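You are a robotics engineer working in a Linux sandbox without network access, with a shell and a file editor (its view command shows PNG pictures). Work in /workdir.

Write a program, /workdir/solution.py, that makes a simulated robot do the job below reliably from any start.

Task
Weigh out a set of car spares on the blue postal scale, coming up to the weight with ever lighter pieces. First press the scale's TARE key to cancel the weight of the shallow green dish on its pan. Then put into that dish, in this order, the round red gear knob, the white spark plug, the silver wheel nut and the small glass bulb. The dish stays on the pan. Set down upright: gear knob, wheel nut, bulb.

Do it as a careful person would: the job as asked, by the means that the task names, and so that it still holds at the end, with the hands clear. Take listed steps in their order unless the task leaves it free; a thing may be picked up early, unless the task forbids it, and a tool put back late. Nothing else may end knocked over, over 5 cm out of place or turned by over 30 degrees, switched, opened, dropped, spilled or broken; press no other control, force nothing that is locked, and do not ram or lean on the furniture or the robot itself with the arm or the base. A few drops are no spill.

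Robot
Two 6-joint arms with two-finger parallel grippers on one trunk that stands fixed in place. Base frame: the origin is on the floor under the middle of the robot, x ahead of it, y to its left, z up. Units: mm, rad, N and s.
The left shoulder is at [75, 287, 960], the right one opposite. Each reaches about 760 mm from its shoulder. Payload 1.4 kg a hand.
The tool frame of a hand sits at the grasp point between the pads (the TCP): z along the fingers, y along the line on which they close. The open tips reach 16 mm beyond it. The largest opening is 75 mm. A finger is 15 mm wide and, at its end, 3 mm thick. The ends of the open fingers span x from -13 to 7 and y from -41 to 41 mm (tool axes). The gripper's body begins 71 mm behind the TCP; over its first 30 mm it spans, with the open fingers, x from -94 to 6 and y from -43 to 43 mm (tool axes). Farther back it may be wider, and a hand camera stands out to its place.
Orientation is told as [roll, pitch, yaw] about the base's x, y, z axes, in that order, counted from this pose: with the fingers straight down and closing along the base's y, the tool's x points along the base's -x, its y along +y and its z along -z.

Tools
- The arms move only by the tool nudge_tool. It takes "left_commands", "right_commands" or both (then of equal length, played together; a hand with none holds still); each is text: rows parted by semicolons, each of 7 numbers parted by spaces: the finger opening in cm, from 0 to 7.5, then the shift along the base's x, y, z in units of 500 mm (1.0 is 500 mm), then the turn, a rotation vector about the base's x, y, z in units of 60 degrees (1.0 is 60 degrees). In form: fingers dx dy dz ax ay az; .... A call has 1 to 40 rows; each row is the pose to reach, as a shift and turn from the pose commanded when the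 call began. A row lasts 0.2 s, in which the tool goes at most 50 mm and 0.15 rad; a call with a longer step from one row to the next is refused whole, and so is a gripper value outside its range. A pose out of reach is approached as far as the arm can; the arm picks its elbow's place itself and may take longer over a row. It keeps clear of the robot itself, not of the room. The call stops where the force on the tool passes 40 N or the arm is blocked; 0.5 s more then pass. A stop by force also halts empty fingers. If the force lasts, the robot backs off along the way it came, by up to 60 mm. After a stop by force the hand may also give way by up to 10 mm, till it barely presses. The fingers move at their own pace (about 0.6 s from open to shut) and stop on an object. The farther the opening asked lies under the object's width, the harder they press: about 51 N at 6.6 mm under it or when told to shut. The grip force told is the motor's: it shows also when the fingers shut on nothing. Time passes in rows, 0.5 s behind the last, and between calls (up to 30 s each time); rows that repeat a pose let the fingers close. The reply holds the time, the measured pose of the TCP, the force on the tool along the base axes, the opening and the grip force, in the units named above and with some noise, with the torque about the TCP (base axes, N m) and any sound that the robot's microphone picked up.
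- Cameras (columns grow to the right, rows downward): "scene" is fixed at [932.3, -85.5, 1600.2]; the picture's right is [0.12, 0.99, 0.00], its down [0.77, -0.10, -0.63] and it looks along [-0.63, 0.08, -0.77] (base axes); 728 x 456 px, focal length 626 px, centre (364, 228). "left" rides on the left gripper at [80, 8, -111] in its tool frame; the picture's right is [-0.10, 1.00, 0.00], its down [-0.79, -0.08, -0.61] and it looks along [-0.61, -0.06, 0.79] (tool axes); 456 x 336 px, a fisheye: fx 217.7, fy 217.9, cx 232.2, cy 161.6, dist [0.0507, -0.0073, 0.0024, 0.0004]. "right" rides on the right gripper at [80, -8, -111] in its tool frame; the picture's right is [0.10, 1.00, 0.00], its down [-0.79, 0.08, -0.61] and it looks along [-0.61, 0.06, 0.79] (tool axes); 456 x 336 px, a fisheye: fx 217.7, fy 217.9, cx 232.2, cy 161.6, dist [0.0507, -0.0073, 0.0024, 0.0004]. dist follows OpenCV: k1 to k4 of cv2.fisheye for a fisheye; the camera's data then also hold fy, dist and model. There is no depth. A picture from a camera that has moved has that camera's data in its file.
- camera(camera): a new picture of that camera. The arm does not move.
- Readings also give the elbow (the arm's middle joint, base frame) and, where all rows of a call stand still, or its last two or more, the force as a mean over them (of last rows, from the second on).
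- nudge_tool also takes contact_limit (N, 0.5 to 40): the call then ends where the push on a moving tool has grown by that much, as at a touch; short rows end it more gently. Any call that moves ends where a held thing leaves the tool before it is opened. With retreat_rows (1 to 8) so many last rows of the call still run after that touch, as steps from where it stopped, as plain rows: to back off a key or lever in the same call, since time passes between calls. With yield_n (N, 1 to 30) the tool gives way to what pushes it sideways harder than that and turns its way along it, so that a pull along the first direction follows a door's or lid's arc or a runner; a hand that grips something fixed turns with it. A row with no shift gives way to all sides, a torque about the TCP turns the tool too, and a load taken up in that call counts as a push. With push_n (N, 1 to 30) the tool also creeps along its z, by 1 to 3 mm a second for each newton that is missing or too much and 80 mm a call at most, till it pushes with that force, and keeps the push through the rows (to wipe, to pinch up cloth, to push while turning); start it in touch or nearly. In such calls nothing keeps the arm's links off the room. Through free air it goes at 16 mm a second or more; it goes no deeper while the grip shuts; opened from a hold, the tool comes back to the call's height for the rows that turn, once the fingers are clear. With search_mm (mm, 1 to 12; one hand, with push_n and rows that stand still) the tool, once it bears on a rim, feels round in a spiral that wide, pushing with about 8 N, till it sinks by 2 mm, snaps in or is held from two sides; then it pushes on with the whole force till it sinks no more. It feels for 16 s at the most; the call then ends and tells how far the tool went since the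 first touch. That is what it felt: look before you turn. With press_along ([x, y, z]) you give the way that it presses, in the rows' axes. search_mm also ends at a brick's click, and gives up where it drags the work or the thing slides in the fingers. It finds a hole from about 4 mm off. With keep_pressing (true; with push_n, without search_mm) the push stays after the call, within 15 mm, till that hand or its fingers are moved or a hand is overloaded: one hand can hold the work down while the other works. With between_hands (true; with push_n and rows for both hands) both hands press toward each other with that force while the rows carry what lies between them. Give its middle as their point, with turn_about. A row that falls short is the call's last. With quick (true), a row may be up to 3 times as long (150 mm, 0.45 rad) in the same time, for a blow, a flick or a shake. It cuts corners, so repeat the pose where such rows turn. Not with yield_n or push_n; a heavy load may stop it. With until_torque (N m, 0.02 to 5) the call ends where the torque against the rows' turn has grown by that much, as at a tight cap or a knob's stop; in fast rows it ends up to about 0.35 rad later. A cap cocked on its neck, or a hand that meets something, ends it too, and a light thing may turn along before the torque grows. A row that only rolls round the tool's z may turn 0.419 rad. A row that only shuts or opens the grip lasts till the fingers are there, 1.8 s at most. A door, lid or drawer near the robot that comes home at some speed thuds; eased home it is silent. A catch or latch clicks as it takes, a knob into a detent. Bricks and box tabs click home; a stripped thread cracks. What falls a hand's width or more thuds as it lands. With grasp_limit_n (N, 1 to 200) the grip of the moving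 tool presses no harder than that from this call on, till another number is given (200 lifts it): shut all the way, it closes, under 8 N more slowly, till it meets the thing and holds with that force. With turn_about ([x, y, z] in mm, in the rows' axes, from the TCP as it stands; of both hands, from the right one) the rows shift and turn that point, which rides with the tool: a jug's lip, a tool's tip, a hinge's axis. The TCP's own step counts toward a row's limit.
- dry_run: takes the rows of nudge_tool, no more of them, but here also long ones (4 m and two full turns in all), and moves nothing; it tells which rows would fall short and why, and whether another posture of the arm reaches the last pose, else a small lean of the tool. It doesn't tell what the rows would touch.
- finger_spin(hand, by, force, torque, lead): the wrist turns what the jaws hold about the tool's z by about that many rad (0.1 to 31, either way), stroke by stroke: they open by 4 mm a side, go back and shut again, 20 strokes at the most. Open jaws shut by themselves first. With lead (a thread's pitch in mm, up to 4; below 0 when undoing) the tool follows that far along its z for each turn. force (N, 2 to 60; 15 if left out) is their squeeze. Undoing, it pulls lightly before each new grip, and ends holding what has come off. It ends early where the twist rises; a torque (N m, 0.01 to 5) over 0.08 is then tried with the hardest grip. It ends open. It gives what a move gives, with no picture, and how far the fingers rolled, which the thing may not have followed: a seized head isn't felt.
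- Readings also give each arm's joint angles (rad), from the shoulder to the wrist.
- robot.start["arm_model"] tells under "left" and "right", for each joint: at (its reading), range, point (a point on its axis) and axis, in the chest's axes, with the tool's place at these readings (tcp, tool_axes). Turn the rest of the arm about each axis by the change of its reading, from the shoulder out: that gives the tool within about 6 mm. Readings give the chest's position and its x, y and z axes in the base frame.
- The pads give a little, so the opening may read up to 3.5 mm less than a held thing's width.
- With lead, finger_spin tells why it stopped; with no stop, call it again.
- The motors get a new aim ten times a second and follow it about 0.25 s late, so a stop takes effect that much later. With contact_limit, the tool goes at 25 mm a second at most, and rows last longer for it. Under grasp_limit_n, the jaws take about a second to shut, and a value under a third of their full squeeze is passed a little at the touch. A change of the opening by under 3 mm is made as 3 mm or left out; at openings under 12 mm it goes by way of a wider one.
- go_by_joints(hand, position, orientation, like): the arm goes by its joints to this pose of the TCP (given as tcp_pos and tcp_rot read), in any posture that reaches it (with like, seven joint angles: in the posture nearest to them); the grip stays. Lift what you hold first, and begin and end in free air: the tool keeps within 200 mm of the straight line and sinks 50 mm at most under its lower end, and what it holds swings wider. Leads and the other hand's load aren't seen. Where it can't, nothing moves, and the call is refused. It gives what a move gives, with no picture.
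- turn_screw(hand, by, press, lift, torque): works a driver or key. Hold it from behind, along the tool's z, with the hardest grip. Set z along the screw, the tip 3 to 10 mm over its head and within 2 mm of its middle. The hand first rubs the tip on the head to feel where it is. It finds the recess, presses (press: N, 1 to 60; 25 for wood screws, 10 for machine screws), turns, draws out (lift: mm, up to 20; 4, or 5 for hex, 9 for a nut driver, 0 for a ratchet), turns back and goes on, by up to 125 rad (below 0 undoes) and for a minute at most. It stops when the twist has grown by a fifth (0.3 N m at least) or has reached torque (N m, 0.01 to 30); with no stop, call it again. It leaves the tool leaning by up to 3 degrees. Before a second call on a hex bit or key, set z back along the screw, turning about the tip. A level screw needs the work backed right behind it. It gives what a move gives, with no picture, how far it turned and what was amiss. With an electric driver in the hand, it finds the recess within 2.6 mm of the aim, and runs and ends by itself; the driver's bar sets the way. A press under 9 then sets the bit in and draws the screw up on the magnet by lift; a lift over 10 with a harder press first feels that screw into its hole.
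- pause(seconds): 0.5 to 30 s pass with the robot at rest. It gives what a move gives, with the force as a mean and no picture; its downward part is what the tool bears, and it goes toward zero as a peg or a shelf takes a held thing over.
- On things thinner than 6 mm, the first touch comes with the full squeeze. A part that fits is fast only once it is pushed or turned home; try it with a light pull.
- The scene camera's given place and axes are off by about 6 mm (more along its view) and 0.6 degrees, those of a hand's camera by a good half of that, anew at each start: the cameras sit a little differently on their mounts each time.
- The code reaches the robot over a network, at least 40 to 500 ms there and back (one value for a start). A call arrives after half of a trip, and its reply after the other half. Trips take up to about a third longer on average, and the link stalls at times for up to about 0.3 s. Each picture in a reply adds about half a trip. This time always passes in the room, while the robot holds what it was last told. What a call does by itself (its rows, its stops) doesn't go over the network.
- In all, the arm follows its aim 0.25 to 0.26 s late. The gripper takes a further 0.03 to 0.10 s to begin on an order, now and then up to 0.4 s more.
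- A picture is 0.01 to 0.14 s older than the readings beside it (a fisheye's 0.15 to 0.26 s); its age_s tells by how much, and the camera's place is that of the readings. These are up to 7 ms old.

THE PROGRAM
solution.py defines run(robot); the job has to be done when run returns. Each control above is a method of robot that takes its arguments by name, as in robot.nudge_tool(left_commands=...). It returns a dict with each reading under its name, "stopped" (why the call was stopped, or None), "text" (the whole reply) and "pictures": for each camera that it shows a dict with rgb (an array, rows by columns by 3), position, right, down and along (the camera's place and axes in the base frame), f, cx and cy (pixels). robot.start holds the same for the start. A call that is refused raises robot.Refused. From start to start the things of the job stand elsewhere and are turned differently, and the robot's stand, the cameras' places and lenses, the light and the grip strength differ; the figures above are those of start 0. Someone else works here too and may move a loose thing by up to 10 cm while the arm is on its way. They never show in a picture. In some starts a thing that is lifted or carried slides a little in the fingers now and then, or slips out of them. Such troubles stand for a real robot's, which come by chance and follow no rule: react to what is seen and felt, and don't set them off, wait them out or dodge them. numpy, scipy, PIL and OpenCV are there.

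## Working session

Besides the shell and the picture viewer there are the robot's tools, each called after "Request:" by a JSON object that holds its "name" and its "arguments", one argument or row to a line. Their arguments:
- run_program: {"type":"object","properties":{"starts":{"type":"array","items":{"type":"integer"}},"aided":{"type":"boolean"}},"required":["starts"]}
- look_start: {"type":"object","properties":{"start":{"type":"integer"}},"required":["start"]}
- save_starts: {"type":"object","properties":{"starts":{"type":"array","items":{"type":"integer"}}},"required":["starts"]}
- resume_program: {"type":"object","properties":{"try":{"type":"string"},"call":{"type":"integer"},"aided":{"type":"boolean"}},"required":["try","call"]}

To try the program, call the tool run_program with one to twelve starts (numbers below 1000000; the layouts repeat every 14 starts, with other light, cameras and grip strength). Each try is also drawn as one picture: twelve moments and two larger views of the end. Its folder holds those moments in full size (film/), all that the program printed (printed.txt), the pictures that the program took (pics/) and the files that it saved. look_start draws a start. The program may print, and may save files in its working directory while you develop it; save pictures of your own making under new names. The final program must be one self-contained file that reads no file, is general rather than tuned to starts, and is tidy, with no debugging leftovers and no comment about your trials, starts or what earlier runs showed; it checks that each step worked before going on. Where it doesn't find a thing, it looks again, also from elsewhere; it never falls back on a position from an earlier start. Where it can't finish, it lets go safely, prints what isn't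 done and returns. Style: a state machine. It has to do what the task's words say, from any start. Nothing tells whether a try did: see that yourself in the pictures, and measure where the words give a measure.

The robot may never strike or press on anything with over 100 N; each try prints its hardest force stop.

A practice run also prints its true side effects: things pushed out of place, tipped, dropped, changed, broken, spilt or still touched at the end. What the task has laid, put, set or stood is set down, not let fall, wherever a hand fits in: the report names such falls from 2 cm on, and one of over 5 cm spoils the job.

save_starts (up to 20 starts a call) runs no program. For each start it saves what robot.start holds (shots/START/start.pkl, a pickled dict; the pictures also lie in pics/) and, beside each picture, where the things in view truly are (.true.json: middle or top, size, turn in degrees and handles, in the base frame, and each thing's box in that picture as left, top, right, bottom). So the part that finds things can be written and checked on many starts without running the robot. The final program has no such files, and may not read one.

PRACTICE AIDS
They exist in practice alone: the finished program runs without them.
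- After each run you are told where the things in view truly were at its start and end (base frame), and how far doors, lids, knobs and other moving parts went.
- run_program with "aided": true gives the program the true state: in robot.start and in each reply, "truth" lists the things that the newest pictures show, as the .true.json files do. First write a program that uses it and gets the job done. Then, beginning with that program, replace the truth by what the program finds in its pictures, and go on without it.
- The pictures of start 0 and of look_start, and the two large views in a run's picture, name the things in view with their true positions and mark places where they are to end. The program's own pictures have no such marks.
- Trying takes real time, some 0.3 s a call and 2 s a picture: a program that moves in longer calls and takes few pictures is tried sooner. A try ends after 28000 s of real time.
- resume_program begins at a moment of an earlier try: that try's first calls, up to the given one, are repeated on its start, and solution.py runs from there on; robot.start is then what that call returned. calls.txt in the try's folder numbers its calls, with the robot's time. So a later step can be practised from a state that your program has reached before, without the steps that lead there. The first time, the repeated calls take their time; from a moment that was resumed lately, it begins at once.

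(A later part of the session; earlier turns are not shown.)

View /workdir/pics/m.png

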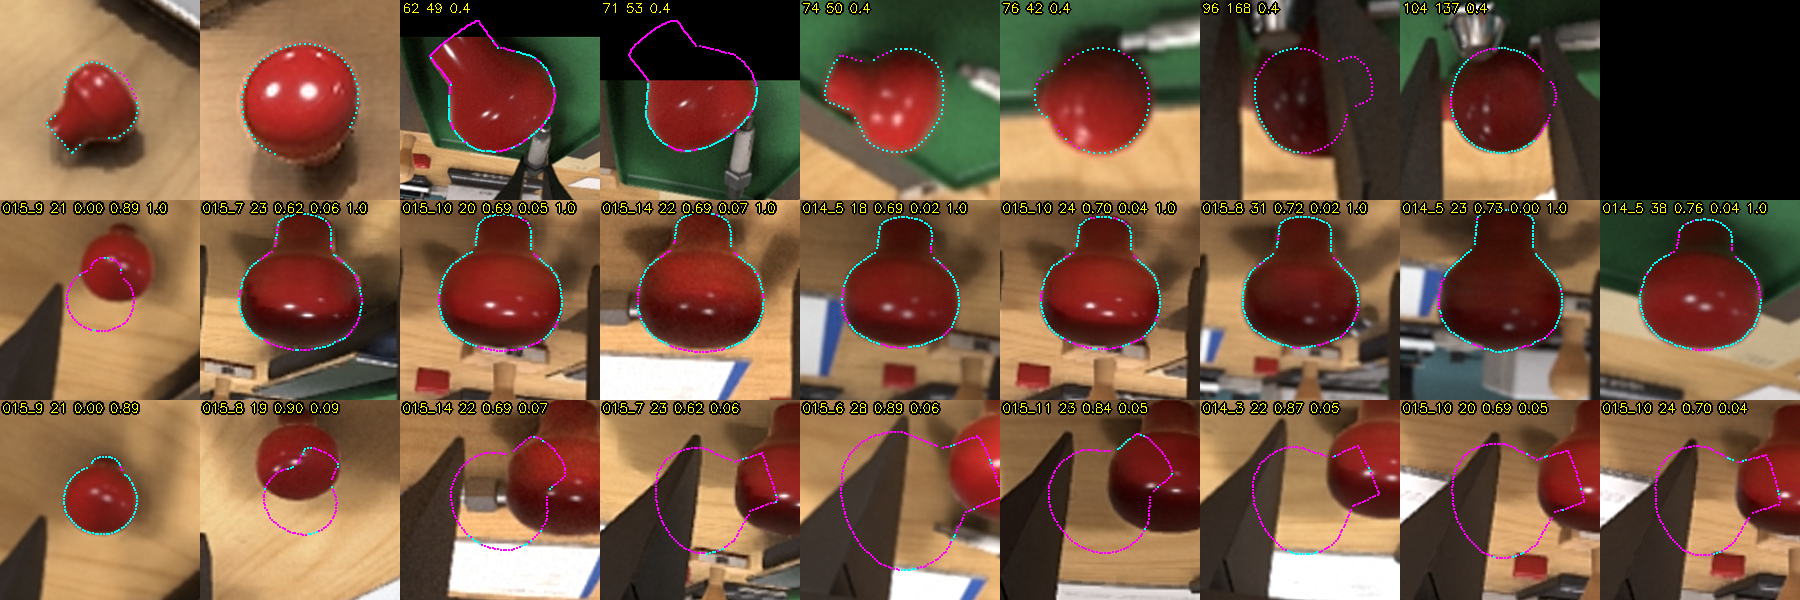

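```bash
cd /workdir && ls -la . src dev && cat src/a_shapes.py
```

```text
.:
total 120
drwxr-xr-x 11 agent agent  4096 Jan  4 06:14 .
drwxr-xr-x 22 root  root   4096 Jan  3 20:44 ..
drwxr-xr-x  2 agent agent  4096 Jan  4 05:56 __pycache__
-rwxr-xr-x  1 agent agent   169 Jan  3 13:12 build.sh
drwxr-xr-x  2 agent agent  4096 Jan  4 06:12 cache
drwxr-xr-x  2 agent agent  4096 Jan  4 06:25 dev
drwxr-xr-x  2 agent agent  4096 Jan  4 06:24 pics
drwxr-xr-x 37 agent agent  4096 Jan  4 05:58 runs
drwxr-xr-x 22 agent agent  4096 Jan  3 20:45 shots
-rw-r--r--  1 agent agent 72853 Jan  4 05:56 solution.py
drwxr-xr-x  2 agent agent  4096 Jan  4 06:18 src
drwxr-xr-x  2 agent agent  4096 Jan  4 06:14 src_v015
drwxr-xr-x  3 agent agent  4096 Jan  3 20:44 start0

dev:
total 4508
drwxr-xr-x  2 agent agent    4096 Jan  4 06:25 .
drwxr-xr-x 11 agent agent    4096 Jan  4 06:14 ..
-rw-r--r--  1 agent agent    1350 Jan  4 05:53 acc.py
-rw-r--r--  1 agent agent     700 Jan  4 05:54 acc2.py
-rw-r--r--  1 agent agent    2970 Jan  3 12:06 arm0.py
-rw-r--r--  1 agent agent    2936 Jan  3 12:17 arm1.py
-rw-r--r--  1 agent agent    4026 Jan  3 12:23 ba.py
-rw-r--r--  1 agent agent    4300 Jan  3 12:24 ba2.py
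-rw-r--r--  1 agent agent    1205 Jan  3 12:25 bl.py
-rw-r--r--  1 agent agent     966 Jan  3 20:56 calls.py
-rw-r--r--  1 agent agent    1376 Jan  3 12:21 cam.py
-rw-r--r--  1 agent agent    1286 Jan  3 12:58 fing.py
-rw-r--r--  1 agent agent    4006 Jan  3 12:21 fit0.py
-rw-r--r--  1 agent agent    2451 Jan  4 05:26 hook.py
-rw-r--r--  1 agent agent    1341 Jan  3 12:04 kin.py
-rw-r--r--  1 agent agent    1729 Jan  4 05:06 lead.py
-rw-r--r--  1 agent agent    1846 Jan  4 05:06 lead2.py
-rw-r--r--  1 agent agent    1449 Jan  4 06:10 lead3.py
-rw-r--r--  1 agent agent    2115 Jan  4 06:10 lead4.py
-rw-r--r--  1 agent agent    1254 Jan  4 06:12 lead5.py
-rw-r--r--  1 agent agent    3357 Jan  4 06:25 lib.py
-rw-r--r--  1 agent agent     692 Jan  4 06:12 mkset.py
-rw-r--r--  1 agent agent     784 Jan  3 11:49 mont.py
-rw-r--r--  1 agent agent     606 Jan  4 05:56 mounts.py
-rw-r--r--  1 agent agent     858 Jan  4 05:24 moves.py
-rw-r--r--  1 agent agent    3306 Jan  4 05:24 nut2.py
-rw-r--r--  1 agent agent     777 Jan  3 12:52 ov.py
-rw-r--r--  1 agent agent     533 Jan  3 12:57 pl.py
-rw-r--r--  1 agent agent    1261 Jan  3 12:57 pl2.py
-rw-r--r--  1 agent agent 4385585 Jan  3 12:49 pnp.pkl
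-rw-r--r--  1 agent agent    1152 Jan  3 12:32 pnp.py
-rw-r--r--  1 agent agent    2214 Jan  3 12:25 reg.py
-rw-r--r--  1 agent agent    2233 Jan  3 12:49 reg2.py
-rw-r--r--  1 agent agent    1373 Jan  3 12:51 reg3.py
-rw-r--r--  1 agent agent     572 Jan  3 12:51 reg4.py
-rw-r--r--  1 agent agent    1481 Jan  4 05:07 show.py
-rw-r--r--  1 agent agent     996 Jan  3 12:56 st.py
-rw-r--r--  1 agent agent     276 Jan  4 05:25 stack.py
-rw-r--r--  1 agent agent     390 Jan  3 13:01 t1.py
-rw-r--r--  1 agent agent    2671 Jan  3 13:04 t2.py
-rw-r--r--  1 agent agent    1793 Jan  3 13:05 t3.py
-rw-r--r--  1 agent agent    2388 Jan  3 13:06 t4.py
-rw-r--r--  1 agent agent    2166 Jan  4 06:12 t_dish.py
-rw-r--r--  1 agent agent    1990 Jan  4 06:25 t_find.py
-rw-r--r--  1 agent agent    1026 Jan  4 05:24 t_nut.py
-rw-r--r--  1 agent agent    1097 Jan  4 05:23 t_nut2.py
-rw-r--r--  1 agent agent     828 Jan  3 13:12 t_plan.py
-rw-r--r--  1 agent agent     595 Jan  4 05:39 t_red.py
-rw-r--r--  1 agent agent    1656 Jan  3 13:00 t_scene.py
-rw-r--r--  1 agent agent    1232 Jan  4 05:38 t_spot.py
-rw-r--r--  1 agent agent    2202 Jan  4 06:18 t_survey.py
-rw-r--r--  1 agent agent     625 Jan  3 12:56 tips.py
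-rw-r--r--  1 agent agent    1620 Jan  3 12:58 tips2.py
-rwxr-xr-x  1 agent agent     232 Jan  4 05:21 tr.sh
-rw-r--r--  1 agent agent     182 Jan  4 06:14 vs.py
-rw-r--r--  1 agent agent     710 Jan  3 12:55 zoom.py

src:
total 92
drwxr-xr-x  2 agent agent  4096 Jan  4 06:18 .
drwxr-xr-x 11 agent agent  4096 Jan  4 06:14 ..
-rw-r--r--  1 agent agent  7269 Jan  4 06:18 a_shapes.py
-rw-r--r--  1 agent agent 23446 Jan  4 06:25 b_vision.py
-rw-r--r--  1 agent agent  3389 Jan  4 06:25 b_world.py
-rw-r--r--  1 agent agent 13024 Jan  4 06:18 c_arm.py
-rw-r--r--  1 agent agent 10000 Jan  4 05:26 d_plan.py
-rw-r--r--  1 agent agent 17817 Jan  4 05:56 e_job.py
"""Tare the postal scale, then set knob, plug, nut and bulb into the dish on its pan.

Units are mm, rad and N. A thing's own z is its axis; lying things have it level.
"""
from dataclasses import dataclass

import cv2
import numpy as np
from scipy.spatial.transform import Rotation

DEG = np.pi / 180
UP = np.array([0.0, 0.0, 1.0])
TOOL_DOWN = np.diag([-1.0, 1.0, -1.0])
TABLE = 780.0


# ---------------------------------------------------------------- geometry

def turn(vector):
    return Rotation.from_rotvec(vector).as_matrix()


def turn_vector(matrix):
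    return Rotation.from_matrix(matrix).as_rotvec()


def turn_about(axis, angle):
    return turn(np.multiply.outer(angle, axis))


def attitude(yaw, tilt=0.0):
    """Axes of a thing whose own z is tilted from the vertical toward yaw."""
    return turn_about(UP, yaw) @ turn_about([0.0, 1.0, 0.0], tilt)


def tool_axes(heading, lean, roll=0.0):
    """Axes of a hand whose fingers lean from straight down toward heading, and to its left."""
    return attitude(heading) @ turn_about([1.0, 0.0, 0.0], roll) @ attitude(0.0, -lean) @ TOOL_DOWN


def norm(v):
    return np.linalg.norm(v, axis=-1)


def unit(v):
    return v / (norm(v)[..., None] + 1e-12)


def bearing(v):
    return np.arctan2(v[..., 1], v[..., 0])


def tilt_of(axes):
    return np.arccos(np.clip(axes[..., 2], -1, 1))


def wrap(angle):
    return (angle + np.pi) % (2 * np.pi) - np.pi


def ramp(value, zero, one):
    return np.clip((value - zero) / (one - zero), 0, 1)


def grid(*axes):
    """All combinations of the values, as one flat array for each axis."""
    return [a.ravel() for a in np.meshgrid(*axes, indexing="ij")]


def lathe(profile, sides=20):
    angles = np.arange(sides) * 2 * np.pi / sides
    return np.array([[r * np.cos(a), r * np.sin(a), z] for z, r in profile for a in angles])


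def slab(x, y, half_x, half_y, heights, corner=0.5):
    points = []
    for quarter, (sx, sy) in enumerate(((1, 1), (-1, 1), (-1, -1), (1, -1))):
        for a in np.linspace(quarter, quarter + 1, 4) * np.pi / 2:
            points += [[x + sx * (half_x - corner) + corner * np.cos(a),
                        y + sy * (half_y - corner) + corner * np.sin(a), z] for z in heights]
    return np.array(points)


def around(z, radius, degrees):
    return np.array([radius * np.cos(degrees * DEG), radius * np.sin(degrees * DEG), z])


def ring(z, radius, sides, slope=0.0):
    """The edges round a body at one height: their ends, and the normals of both faces."""
    step = 360 // sides
    return [(around(z, radius, a), around(z, radius, a + step), around(0, 1, a + step / 2),
             around(slope, 1, a + step / 2)) for a in range(0, 360, step)]


def ribs(low, high, sides):
    """Likewise the edges along a body, between two (z, radius) pairs."""
    step, slope = 360 // sides, (low[1] - high[1]) / (high[0] - low[0])
    return [(around(*low, a), around(*high, a), around(slope, 1, a - step / 2),
             around(slope, 1, a + step / 2)) for a in range(0, 360, step)]


def dashes(edges):
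    """The edges, cut into short lengths."""
    cut = []
    for start, end, *normals in edges:
        marks = np.linspace(start, end, round(norm(end - start) / 1.5) + 1)
        cut += [(a, b, *normals) for a, b in zip(marks, marks[1:])]
    return np.reshape(cut, (-1, 4, 3)).transpose(1, 0, 2)


@dataclass(eq=False)
class Pose:
    p: np.ndarray
    R: np.ndarray

    def place(self, points):
        return np.asarray(points, float) @ self.R.T + self.p

    def local(self, points):
        return (np.asarray(points, float) - self.p) @ self.R

    def times(self, other):
        return Pose(self.place(other.p), self.R @ other.R)

    def inverse(self):
        return Pose(-self.p @ self.R, self.R.T)

    def shifted(self, shift):
        return Pose(self.p + shift, self.R)


# ---------------------------------------------------------------- the things

@dataclass(eq=False)
class Kind:
    """A spare part, measured from the point at which it is gripped."""
    name: str
    pieces: list      # (colour, convex point set) for fitting its outline
    creases: list     # the edges that show within the outline
    probes: list      # (z, radius, colour) of the cross-sections that tell it from others
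    ends: tuple       # z of its two ends
    balls: list       # (z, radius) of spheres that enclose it
    rests: list       # (tilt, height) of the ways it rests; the first is the right way up
    width: float      # between the pads
    force: float      # of the grip

    @property
    def points(self):
        return np.vstack([points for _, points in self.pieces])

    def spheres(self, pose):
        """Rows of x, y, z and radius."""
        z, radius = np.transpose(self.balls)
        return np.c_[pose.place(np.outer(z, UP)), radius]

    def rest(self, pose):
        """The way of resting that this pose is nearest to."""
        return min(self.rests, key=lambda rest: abs(rest[0] - tilt_of(pose.R[:, 2])))

    def right_way_up(self, pose):
        return self.rest(pose) is self.rests[0]


KNOB = Kind(
    "gear knob",
    [("red", lathe([(-30, 10.4), (-12, 10.8)])),
     ("red", lathe([(-17, 11.8), (-8, 20), (-4, 21.4), (0, 21.9), (4, 21.5), (8, 20.1),
                    (12, 17), (15, 11.6), (17, 5.5), (18.2, 0.5)], 28))],
    [], [], (-30, 18), [(-22, 12), (-1, 22)], [(0, 30), (68 * DEG, 21.5)], 43, 20)
PLUG = Kind(
    "spark plug",
    [("pale", lathe([(-52.5, 2.7), (-42.5, 2.7)])), ("pale", lathe([(-42.5, 4.5), (-7.5, 6)])),
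     ("pale", lathe([(-7.5, 9), (7.5, 9)], 6)), ("pale", lathe([(7.5, 6.5), (29.5, 6.5)]))],
    ribs((-7.5, 9), (7.5, 9), 6) + ring(-7.5, 9, 6) + ring(7.5, 9, 6) + ring(29.5, 6.5, 12)
    + ring(-42.5, 4.5, 12),
    [(-37, 4.7, "white"), (-25, 5.2, "white"), (-13, 5.8, "white"), (0, 9, "metal"),
     (14, 6.5, "metal"), (24, 6.5, "metal")],
    (-52.5, 29.5), [(-47, 6), (-33, 6), (-17, 7), (0, 9), (12, 8), (23, 8)],
    [(90 * DEG, 9)], 15.6, 20)
NUT = Kind(
    "wheel nut",
    [("metal", lathe([(-9, 11.5), (5.4, 11.5)], 6)), ("metal", lathe([(5.4, 11.5), (7, 10.3)], 6)),
     ("metal", lathe([(7, 9), (17, 5.4)]))],
    ribs((-9, 11.5), (5.4, 11.5), 6) + ring(-9, 11.5, 6, -99) + ring(5.4, 11.5, 6, 0.6)
    + ring(7, 10.3, 6, 0.5) + ribs((8.5, 8.5), (16, 5.8), 12) + ring(17, 5.4, 12, 99),
    [(8, 11.5, "metal"), (14, 9, "metal")],
    (-9, 17), [(0, 12), (9, 9)], [(0, 9), (90 * DEG, 10)], 20, 15)
BULB = Kind(
    "bulb",
    [("brass", lathe([(-28, 7.3), (-11, 7.3)])),
     ("pale", lathe([(-11, 5), (-9, 7), (-7, 8.3), (-4, 9.6), (-1, 10.2), (3, 10.2), (7, 9.5),
                     (11, 7.9), (14, 5.8), (16.5, 3.2), (18, 0.5)]))],
    ring(-28, 7.3, 12) + ring(-11, 7.3, 12),
    [(-24, 7.3, "brass"), (-16, 7.3, "brass"), (-2, 10, "pale"), (9, 9, "pale")],
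    (-28, 18), [(-21, 9), (-4, 11), (8, 10.5)], [(90 * DEG, 10.5)], 20, 8)
SPARES = [KNOB, PLUG, NUT, BULB]

# The scale, from the middle of the dish's floor, with x pointing away from its keys.
DECK, PAN, DISH_FLOOR = TABLE + 24, TABLE + 36, TABLE + 40
DISH_INSIDE = np.array([79.0, 54.0])
DISH = ("green", slab(0, 0, 84.8, 59.9, (-4, 8), 4.3))
DISPLAY = ("dark", slab(-115.6, 25.4, 13.1, 43.1, (DECK - DISH_FLOOR,)))
TARE_KEY = np.array([-114.5, -55.0, -9.0])
```

```bash
cd /workdir && cat src/b_vision.py
```

```text
# ---------------------------------------------------------------- pictures

def sample(image, pixels):
    """Values of an image at fractional pixels; zero outside it."""
    flat = np.clip(pixels, -9, 9999).reshape(-1, 2).astype(np.float32)
    rows = np.resize(flat, (len(flat) // 1024 + 1, 1024, 2))
    values = cv2.remap(image, rows, None, cv2.INTER_LINEAR)
    return values.reshape(-1, *image.shape[2:])[:len(flat)].reshape(
        pixels.shape[:-1] + image.shape[2:])


def colour_maps(rgb):
    """How much each pixel looks like each material, from 0 to 1."""
    smooth = cv2.GaussianBlur(rgb, (0, 0), 0.6) + 5
    red, green, blue = np.log(smooth).transpose(2, 0, 1)
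    a, b = red - green, green - blue
    woody = (a > 0.1) & (a < 0.36) & (b > 0.2) & (b < 0.55) & (red > 4.5)
    wood_a, wood_b = (np.median(a[woody]), np.median(b[woody])) if woody.any() else (0.23, 0.36)
    warmth = (a + b) / (wood_a + wood_b)
    wood_light = np.percentile(green[woody], 40) if woody.any() else 5.0
    dent = cv2.morphologyEx(red, cv2.MORPH_BLACKHAT, np.ones((7, 7), np.uint8))
    maps = {
        "green": ramp(-a, 0.06, 0.2) * ramp(b, -0.02, 0.08),
        "red": ramp(a - b, 0.12, 0.35) * ramp(a, 0.4, 0.7),
        "brass": ramp(b - wood_b, 0.15, 0.45) * ramp(a - b, 0.0, -0.2),
        "dark": ramp(red - wood_light, -0.9, -1.7),
        "lit": ramp(blue - red, 0.08, 0.2) * ramp(green - wood_light, -0.5, -0.1),
    }
    maps["pale"] = ramp(warmth, 0.75, 0.45) * (1 - maps["green"])
    maps["white"] = maps["pale"] * ramp(blue - wood_light, -1.0, -0.5)
    maps["metal"] = np.maximum(maps["pale"], ramp(dent, 0.25, 0.7)) * (1 - maps["red"])
    maps["ground"] = np.maximum(maps["green"], ramp(warmth, 0.4, 0.7) * ramp(a - wood_a, 0.3, 0.17)
                                * ramp(b - wood_b, 0.4, 0.2))
    return {name: m.astype(np.float32) for name, m in maps.items()}


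class View:
    """A picture, with its camera's pose and lens."""

    def __init__(self, picture):
        self.rgb = picture["rgb"].astype(np.float32)
        axes = np.array([picture["right"], picture["down"], picture["along"]]).T
        self.pose = Pose(np.array(picture["position"], float),
                         Rotation.from_matrix(axes).as_matrix())
        self.focal = np.array([picture["f"], picture.get("fy", picture["f"])])
        self.centre = np.array([picture["cx"], picture["cy"]])
        self.fisheye = None
        self.free = np.zeros(self.rgb.shape[:2], np.float32)
        self.free[2:-2, 2:-2] = 1
        if picture.get("model") == "fisheye":
            self.fisheye = [*picture["dist"][::-1], 1.0]
            rows, columns = np.indices(self.free.shape)
            self.free[np.hypot(columns - self.centre[0], rows - self.centre[1]) > 225] = 0
        self.maps = colour_maps(self.rgb)

    def project(self, points, camera=None):
        seen = (camera or self.pose).local(points)
        if self.fisheye is None:
            return seen[..., :2] / np.maximum(seen[..., 2:], 1) * self.focal + self.centre
        angle = np.arctan2(norm(seen[..., :2]), seen[..., 2])
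        radius = angle * np.polyval(self.fisheye, angle ** 2)
        return unit(seen[..., :2]) * radius[..., None] * self.focal + self.centre

    def rays(self, pixels):
        flat = (np.asarray(pixels, float) - self.centre) / self.focal
        radius = norm(flat)
        angle = np.arctan(radius)
        for _ in range(0 if self.fisheye is None else 8):
            angle = radius / np.polyval(self.fisheye, angle ** 2)
        seen = np.concatenate([unit(flat) * np.sin(angle)[..., None], np.cos(angle)[..., None]], -1)
        return seen @ self.pose.R.T

    def on_level(self, pixels, height):
        rays = self.rays(pixels)
        return self.pose.p + rays * (height - self.pose.p[2]) / np.minimum(rays[..., 2:], -0.02)

    def look_up(self, colour, points, hidden):
        """How much the points have a colour, with a stand-in for those that are hidden."""
        pixels = self.project(points)
        return np.where(sample(self.free, pixels) > 0.9, sample(self.maps[colour], pixels), hidden)

    def visible(self, points):
        return sample(self.free, self.project(points)) > 0.9

    def cover(self, points, margin=2):
        """Mask of the pixels that a convex body hides."""
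        mask = np.zeros(self.free.shape, np.uint8)
        corners = np.clip(self.project(points), -2000, 2000).round().astype(np.int32)
        cv2.fillConvexPoly(mask, cv2.convexHull(corners), 1)
        return cv2.dilate(mask, np.ones((2 * margin + 1,) * 2, np.uint8)) > 0

    def hide(self, kind, pose, margin):
        for _, points in kind.pieces:
            self.free[self.cover(pose.place(points), margin)] = 0


# ---------------------------------------------------------------- finding things

def likeness(view, kind, centres, axes):
    """How well a kind of thing, at each centre and axis, explains the colours (0 to 1)."""
    distance = norm(centres - view.pose.p)[:, None]
    ray = (centres - view.pose.p) / distance
    across = unit(np.cross(axes, ray) + 1e-6)
    along = np.cross(ray, across)
    margin = 2 + 2 * distance / view.focal[0]
    inside, outside = [], []
    for z, radius, colour in kind.probes:
        middle = centres + z * axes
        inside.append(np.mean([view.look_up(colour, middle + k * radius * across, 0.5)
                               for k in (-0.25, 0, 0.25)], 0))
        outside += [middle + k * (radius + margin) * across for k in (-1, 1)]
    for sign, (z, radius) in ((-1, kind.balls[0]), (1, kind.balls[-1])):
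        outside += [centres + z * axes + (radius + margin) * (
            sign * np.cos(a) * along + np.sin(a) * across) for a in np.arange(-2, 3) * 30 * DEG]
    clear = view.look_up("ground", np.array(outside), 0.75)
    return (0.7 * np.mean(inside, 0) + 0.3 * np.min(inside, 0)) * clear.mean(0) ** 2


def search(view, kind, level, allowed):
    """The few likeliest poses, by colour, of a thing that rests on a level."""
    if kind is KNOB:
        return search_knob(view, level, allowed)
    tilt, height = kind.rests[0]
    z_key, _, colour = min(kind.probes, key=lambda probe: abs(probe[0] - (kind is NUT) * 14))
    step = 1 if view.fisheye is None else 2
    pixels = np.argwhere((view.maps[colour] * view.free)[::step, ::step] > 0.5)[:, ::-1] * step
    spots = view.on_level(pixels, level + height + z_key * np.cos(tilt))
    spots = spots[allowed(spots)]
    spots = spots[np.unique((spots[:, :2] // 3) @ [4096, 1], return_index=True)[1]]
    round_about = spots[:, None] + 26 * attitude(np.arange(8) * np.pi / 4)[:, :, 0]
    spots = spots[view.look_up("ground", round_about, 0.5).mean(1) > 0.3]
    if not len(spots):
        return []
    index, yaws = grid(np.arange(len(spots)), np.arange(0, 360 if tilt else 1, 10) * DEG)
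    axes = attitude(yaws, tilt)[:, :, 2]
    centres = spots[index] - z_key * axes
    scores, found = likeness(view, kind, centres, axes), []
    least = max(0.15, 0.6 * scores.max())
    while scores.max() > least and len(found) < 3:
        top = scores.argmax()
        nearby = (norm(centres - centres[top]) < 18) & (axes @ axes[top] > 0.5)
        alike = ramp(scores / scores[top], 0.85, 1) * nearby
        found.append(Pose(alike @ centres / alike.sum(), attitude(bearing(alike @ axes), tilt)))
        scores[nearby] = 0
    return found


def search_knob(view, level, allowed):
    """The likely places of the knob's ball: red patches of a size that suits this level."""
    red = cv2.morphologyEx((view.maps["red"] > 0.3).astype(np.uint8), cv2.MORPH_OPEN,
                           np.ones((3, 3), np.uint8))
    found = []
    for contour in cv2.findContours(red, cv2.RETR_EXTERNAL, cv2.CHAIN_APPROX_NONE)[0]:
        if len(contour) > 30:
            patch = cv2.drawContours(np.zeros_like(red), [contour], 0, 1, cv2.FILLED)
            depth = cv2.distanceTransform(patch, cv2.DIST_L2, 5)
            pixel = np.argwhere(depth > 0.7 * depth.max()).mean(0)[::-1]
            distance = view.focal[0] * np.sqrt(1500 / patch.sum())
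            ball = view.pose.p + view.rays(pixel) * distance
            resting = view.on_level(pixel, level + 27)
            if abs(ball[2] - resting[2]) < 14 + 0.16 * distance and allowed(resting):
                found.append(Pose(ball if view.fisheye else resting, np.eye(3)))
    return found


def search_dish(view, allowed):
    """A first guess of the dish's pose: the green patch that is most like its rim."""
    green = cv2.morphologyEx((view.maps["green"] > 0.5).astype(np.uint8), cv2.MORPH_OPEN,
                             np.ones((5, 5), np.uint8))
    best, least = None, 60.0
    for contour in cv2.findContours(green, cv2.RETR_EXTERNAL, cv2.CHAIN_APPROX_NONE)[0]:
        rim = view.on_level(contour[:, 0], DISH_FLOOR + 5)[:, :2].astype(np.float32)
        centre, size, angle = cv2.minAreaRect(rim)
        middle = np.array([*centre, DISH_FLOOR])
        misfit = abs(max(size) - 172) + abs(min(size) - 122)
        if misfit < least and allowed(middle):
            yaw = (angle + 90 * (size[1] > size[0])) * DEG
            yaw += np.pi * (abs(wrap(yaw - bearing(middle))) > np.pi / 2)
            best, least = Pose(middle, attitude(yaw)), misfit
    return best


# ---------------------------------------------------------------- fitting outlines

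def outline(view, camera, pieces, pose):
    """Points on a body's outline (in its own frame), their outward pixel normals and pieces."""
    middle = unit(np.vstack([pose.place(p) for _, p in pieces]).mean(0) - camera.p)
    facing = Pose(camera.p, attitude(bearing(middle), np.arccos(middle[2])))

    def flatten(points):
        seen = facing.local(pose.place(points))
        return (300 * seen[:, :2] / np.maximum(seen[:, 2:], 1)).astype(np.float32)

    loops = [p[cv2.convexHull(flatten(p), returnPoints=False)[:, 0]] for _, p in pieces]
    hulls = [flatten(loop) for loop in loops]
    found = []
    for k, loop in enumerate(loops):
        loop = np.vstack([loop, loop[:1]])
        pixels = view.project(pose.place(loop), camera)
        run = np.r_[0, np.cumsum(norm(np.diff(pixels, axis=0)) + 1e-6)]
        marks = np.arange(0.01, run[-1] - 0.02, max(1.5, run[-1] / 150))
        points, ahead = (np.stack([np.interp(at, run, column) for column in loop.T], 1)
                         for at in (marks, marks + 0.01))
        tangent = unit(view.project(pose.place(ahead), camera)
                       - view.project(pose.place(points), camera))
        bare = [all(cv2.pointPolygonTest(hull, point, True) < -1.5
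                    for j, hull in enumerate(hulls) if j != k)
                for point in flatten(points).tolist()]
        found.append(np.c_[points, tangent[:, 1], -tangent[:, 0], np.full(len(points), k)][bare])
    found = np.vstack(found)
    return found[:, :3], found[:, 3:5], found[:, 5].astype(int)


def find_edges(view, pixels, normals, colours, reach):
    """How far along each normal the body ends (px), and how clearly (0 to 1)."""
    offsets = np.arange(-reach - 3, reach + 3.1, 0.5)
    lines = pixels[:, None] + normals[:, None] * offsets[:, None]
    if reach > 2:
        body = np.zeros(lines.shape[:2], np.float32)
        for colour in set(colours):
            body[colours == colour] = sample(view.maps[colour], lines[colours == colour])
    else:
        rgb = sample(view.rgb, lines)
        behind = rgb[:, -3:].mean(1, keepdims=True)
        change = rgb - behind
        shade = np.sum(change * unit(behind), -1, keepdims=True)
        body = norm(change - 0.8 * shade * unit(behind)) / 30
    taps = np.arange(-5, 6) * 0.5
    kernel = -taps * np.exp(-taps ** 2 / 1.6)
    fall = cv2.filter2D(body, -1, kernel[None] / kernel[:5].sum())[:, 5:-5]
    favoured = fall[:, 1:-1] * (1 - 0.3 * (offsets[6:-6] / reach) ** 2)
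    rows, peak = np.arange(len(fall)), favoured.argmax(1) + 1
    before, top, after = (fall[rows, peak + k] for k in (-1, 0, 1))
    shift = 0.25 * (before - after) / np.minimum(before - 2 * top + after, -1e-6)
    shift = offsets[5:-5][peak] + np.clip(shift, -0.5, 0.5)
    near_edge = pixels[:, None] + normals[:, None] * (shift[:, None] + [-2, 0, 2])[..., None]
    valid = (sample(view.free, near_edge).min(1) > 0.9) & (np.abs(shift) < reach + 0.2)
    return shift, ramp(top, 0.1, 0.4) * valid


def fit_sighting(view, seen, poses, covariance, range_error):
    """Fit a state x, with this prior covariance, whose poses(x) are those of camera and body,
    to the pose at which the view shows the body. Returns the state and its covariance."""
    def misfit(x):
        camera, body = poses(x)
        shown = view.pose.times(camera.inverse()).times(body)
        stretch = norm(seen.p - view.pose.p) / norm(shown.p - view.pose.p) - 1
        return np.r_[(view.project(seen.p) - view.project(shown.p)) / 0.6, stretch / range_error,
                     turn_vector(seen.R @ shown.R.T)[2] / (2 * DEG)]

    state = np.zeros(len(covariance))
    for _ in range(3):
        slopes = np.transpose([misfit(state) - misfit(state + 1e-3 * e)
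                               for e in np.eye(len(state))]) / 1e-3
        gain = covariance @ slopes.T @ np.linalg.inv(slopes @ covariance @ slopes.T + np.eye(4))
        state = gain @ (misfit(state) + slopes @ state)
    return state, covariance - gain @ slopes @ covariance


def fit_outline(view, pieces, poses, covariance, reaches, start):
    """Likewise fit the state to the body's outline, seeking edges within ever fewer pixels.

    Also returns the share of the visible outline that was found.
    """
    size = len(covariance)
    spread = np.linalg.cholesky(covariance + 1e-12 * np.eye(size))
    colours = np.array([colour for colour, _ in pieces])
    state = np.linalg.solve(spread, start)

    def pixels_at(x, points):
        camera, body = poses(spread @ x)
        return view.project(body.place(points), camera)

    def pixel_slopes(points):
        return np.stack([pixels_at(state + 0.01 * e, points) - pixels_at(state, points)
                         for e in np.eye(size)], -1) / 0.01

    for reach in reaches:
        camera, body = poses(spread @ state)
        points, normals, piece = outline(view, camera, pieces, body)
        pixels = pixels_at(state, points)
        shift, clarity = find_edges(view, pixels, normals, colours[piece], reach)
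        if clarity.sum() < 5:
            return np.zeros(size), covariance, 0.0
        # Blur makes each piece look a little fatter or thinner, which is fitted along.
        slopes = np.c_[np.einsum("nk,nks->ns", normals, pixel_slopes(points)),
                       0.4 * np.eye(len(pieces))[piece]]
        prior = np.r_[state, np.zeros(len(pieces))]
        noise, step = max(0.35, reach / 5), np.zeros(len(prior))
        for leeway in (4, 3, 2, 2, 1.5, 1.5):
            misfit = shift - slopes @ step
            weight = clarity / (1 + (misfit / (leeway * noise)) ** 2) / noise ** 2
            weight *= min(1.0, 30 / clarity.sum())
            information = np.eye(len(prior)) + slopes.T @ (slopes * weight[:, None])
            step = np.linalg.solve(information, slopes.T @ (weight * shift) - prior)
        state += step[:size]
        in_view = sample(view.free, pixels) > 0.9
        share = np.sum(clarity * (np.abs(misfit) < 1)) / max(in_view.sum(), 0.2 * len(in_view))
    return spread @ state, spread @ np.linalg.inv(information)[:size, :size] @ spread.T, share


def refine(view, pieces, pose, spreads, reaches=(6, 4, 3, 2, 1.5, 1.5)):
    """Fit a body's pose, given how far it may shift and turn along and about each axis."""
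    def poses(x):
        return view.pose, Pose(pose.p + x[:3], turn(x[3:]) @ pose.R)

    covariance = np.diag(np.square(spreads))
    state, _, share = fit_outline(view, pieces, poses, covariance, reaches, np.zeros(6))
    return poses(state)[1], share


def fit_knob(view, ball, attitudes):
    """Fit the knob from each attitude, the likeliest first; returns the best pose and its score."""
    region = view.cover(ball + lathe([(-42, 18), (-18, 42), (18, 42), (42, 18)], 8)) * view.free
    red = cv2.morphologyEx(view.maps["red"], cv2.MORPH_CLOSE, np.ones((7, 7))) * region
    fits = []
    for R in attitudes:
        pose, share = refine(view, KNOB.pieces, Pose(ball, R), [10] * 3 + [0.06] * 3)
        shape = region * np.any([view.cover(pose.place(p), 0) for _, p in KNOB.pieces], 0)
        overlap = np.minimum(shape, red).sum() / (np.maximum(shape, red).sum() + 1)
        fits.append((pose, share * overlap * (0.95 if fits else 1)))
    return max(fits, key=lambda fit: fit[1])


def edge_directions(view):
    """For each pixel: the doubled direction across its edge, scaled by the edge's clarity,
    and a credit where the pixel is hidden."""
    down, right = np.gradient(cv2.GaussianBlur(np.log(view.rgb + 20), (0, 0), 0.5), axis=(0, 1))
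    tensor = np.dstack([part.mean(2) for part in (right ** 2 - down ** 2, 2 * right * down,
                                                  right ** 2 + down ** 2)])
    tensor = cv2.GaussianBlur(tensor, (0, 0), 0.5)
    size = np.sqrt(tensor[..., 2]) + 1e-6
    scale = view.free / size / (cv2.dilate(size, np.ones((3, 3))) + 0.02)
    return np.dstack([tensor[..., :2] * scale[..., None], 0.25 * (1 - view.free)])


def match(view, kind, poses, reach, step):
    """Slide each pose about in the picture; returns the best and its score.

    What counts is that its edges run like the picture's, and in part that its colours are
    right: shiny things take theirs from all round.
    """
    directions = edge_directions(view)
    starts, ends, *faces = dashes(kind.creases)
    shifts = np.transpose(grid(*[np.arange(-reach, reach + 0.01, step)] * 2))
    best = (None, -1.0)
    for pose in poses:
        shown = np.any(np.sum((pose.local(view.pose.p) - starts) * faces, -1) > 0, 0)
        a, b = (view.project(pose.place(points[shown])) for points in (starts, ends))
        pixels, normals = (a + b) / 2, (b - a)[:, ::-1] * [1, -1]
        if kind is not NUT:
            rim, outward, _ = outline(view, view.pose, kind.pieces, pose)
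            pixels = np.vstack([pixels, view.project(pose.place(rim))])
            normals = np.vstack([normals, 1.5 * outward])
        angle, weight = 2 * bearing(normals), norm(normals) / norm(normals).sum()
        wanted = np.c_[np.cos(angle) * weight, np.sin(angle) * weight, weight]
        scores = np.einsum("snk,nk->s", sample(directions, pixels + shifts[:, None]), wanted)
        tops = np.argsort(-scores)[:40]
        centres = view.pose.p + norm(pose.p - view.pose.p) * view.rays(
            view.project(pose.p) + shifts[tops])
        scores = scores[tops] + 0.25 * likeness(view, kind, centres, pose.R[:, 2])
        if scores.max() > best[1]:
            best = (Pose(centres[scores.argmax()], pose.R), scores.max())
    return best


def match_thing(view, kind, near, yaws):
    """Fit a plug, nut or bulb that is near a pose, turned by about one of these angles."""
    def variants(pose, turns, stretches):
        return [Pose(view.pose.p + (pose.p - view.pose.p) * stretch, R @ pose.R)
                for stretch in stretches for R in attitude(np.array(turns) * DEG)]

    pose, reach = near, 9 * view.focal[0] / max(100, norm(near.p - view.pose.p))
    for turns, stretches, *slides in ((yaws, (0.94, 1, 1.06), reach, 1),
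                                      ((-6, -3, 0, 3, 6), (0.97, 1, 1.03), 2, 0.5),
                                      ((-1.5, 0, 1.5), (0.98, 1, 1.02), 1, 0.25)):
        pose, score = match(view, kind, variants(pose, turns, stretches), *slides)
    return pose, score


def fit_resting(view, kind, near, may_have_fallen):
    """The pose of a thing that rests near this one, and how well it fits."""
    if kind is KNOB:
        fallen = attitude(np.arange(0, 360, 15) * DEG, KNOB.rests[1][0])
        pose, score = fit_knob(view, near.p, [np.eye(3), *fallen])
        R = np.eye(3) if pose.R[2, 2] > 0.8 else attitude(bearing(pose.R[:, 2]), KNOB.rests[1][0])
        return Pose(pose.p, R), score
    if kind is not NUT:
        return match_thing(view, kind, near, range(-16, 17, 4))
    standing = Pose(near.p, near.R if near.R[2, 2] > 0.8 else np.eye(3))
    fits = [match_thing(view, NUT, standing, range(-24, 25, 12))]
    if may_have_fallen and norm(near.p - view.pose.p) < 300:
        lying = Pose(near.p, attitude(0.0, 90 * DEG) @ attitude(30 * DEG))
        fits.append(match_thing(view, NUT, lying, range(0, 360, 15)))
    return max(fits, key=lambda fit: fit[1] + 0.02 * fit[0].R[2, 2])


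def fit_dish(view, dish, poses, covariance):
    """Fit a state, as in fit_sighting, to the outlines of the dish and the display."""
    starts = [np.zeros(len(covariance)),
              fit_sighting(view, aim_at_green(view, dish), poses, covariance, 0.1)[0]]
    fits = [fit_outline(view, [DISH], poses, covariance, (24, 16, 10, 6, 4, 3), x) for x in starts]
    return fit_outline(view, [DISH, DISPLAY], poses, covariance, (3, 1.5, 1.5),
                       max(fits, key=lambda fit: fit[2])[0])


def find_fingertip(view, point):
    """The pixel at which a dark finger ends against a light ground near this point, or None."""
    corner = view.project(point).astype(int) - 16
    patch = view.rgb[corner[1]:corner[1] + 34, corner[0]:corner[0] + 32].max(2)
    patch = cv2.resize(patch, None, fx=4, fy=4, interpolation=cv2.INTER_CUBIC)
    dark, light = np.percentile(patch[-12:], 12), np.median(patch[:80])
    _, labels = cv2.connectedComponents((patch < (dark + light) / 2).astype(np.uint8))
    finger = np.bincount(labels[-1], labels[-1] > 0).argmax()
    rows, columns = np.nonzero(labels == finger)
    end, neck = rows < rows.min() + 8, rows < rows.min() + 24
    if not finger or light - dark < 50 or rows.min() < 8 or not 14 < np.ptp(columns[neck]) < 48:
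        return None
    return corner + np.array([columns[end].mean(), rows.min() - 0.5]) / 4 - 0.375


def locate_dish(view):
    """The dish's pose by the scene camera, or None."""
    guess = search_dish(view, lambda p: 200 < p[0] < 800 and abs(p[1]) < 500)
    if guess is None:
        return None
    dish, share = refine(view, [DISH], guess, [20, 20, 20, 0, 0, 0.1])
    return Pose(view.on_level(view.project(dish.p), DISH_FLOOR), dish.R) if share > 0.5 else None


def aim_at_green(view, dish):
    """The dish, swung about the camera onto the green patch that lies nearest to it."""
    expected = view.cover(dish.place(DISH[1]), 0) & (view.free > 0)
    _, patches = cv2.connectedComponents((view.maps["green"] > 0.5).astype(np.uint8))
    nearby = patches[view.cover(dish.place(DISH[1]), 30) & (view.free > 0)]
    if not nearby.any() or not expected.any():
        return dish
    green = (patches == np.bincount(nearby, nearby > 0).argmax()) & (view.free > 0)
    swing = turn(np.cross(*(unit(view.rays(np.argwhere(mask)[:, ::-1]).mean(0))
                            for mask in (expected, green))))
    return Pose(view.pose.p + swing @ (dish.p - view.pose.p), swing @ dish.R)


def read_display(view, dish):
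    """How long the lit text on the display is (mm), or None if the display is hidden."""
    x, y = np.meshgrid(np.arange(-125.0, -108), np.arange(-16.0, 68))
    points = dish.place(np.stack([x, y, np.full(x.shape, DECK - DISH_FLOOR)], -1))
    lit = np.flatnonzero(view.look_up("lit", points, 0).max(1) > 0.5)
    return int(np.ptp(lit)) if len(lit) and view.visible(points).mean() > 0.9 else None
```

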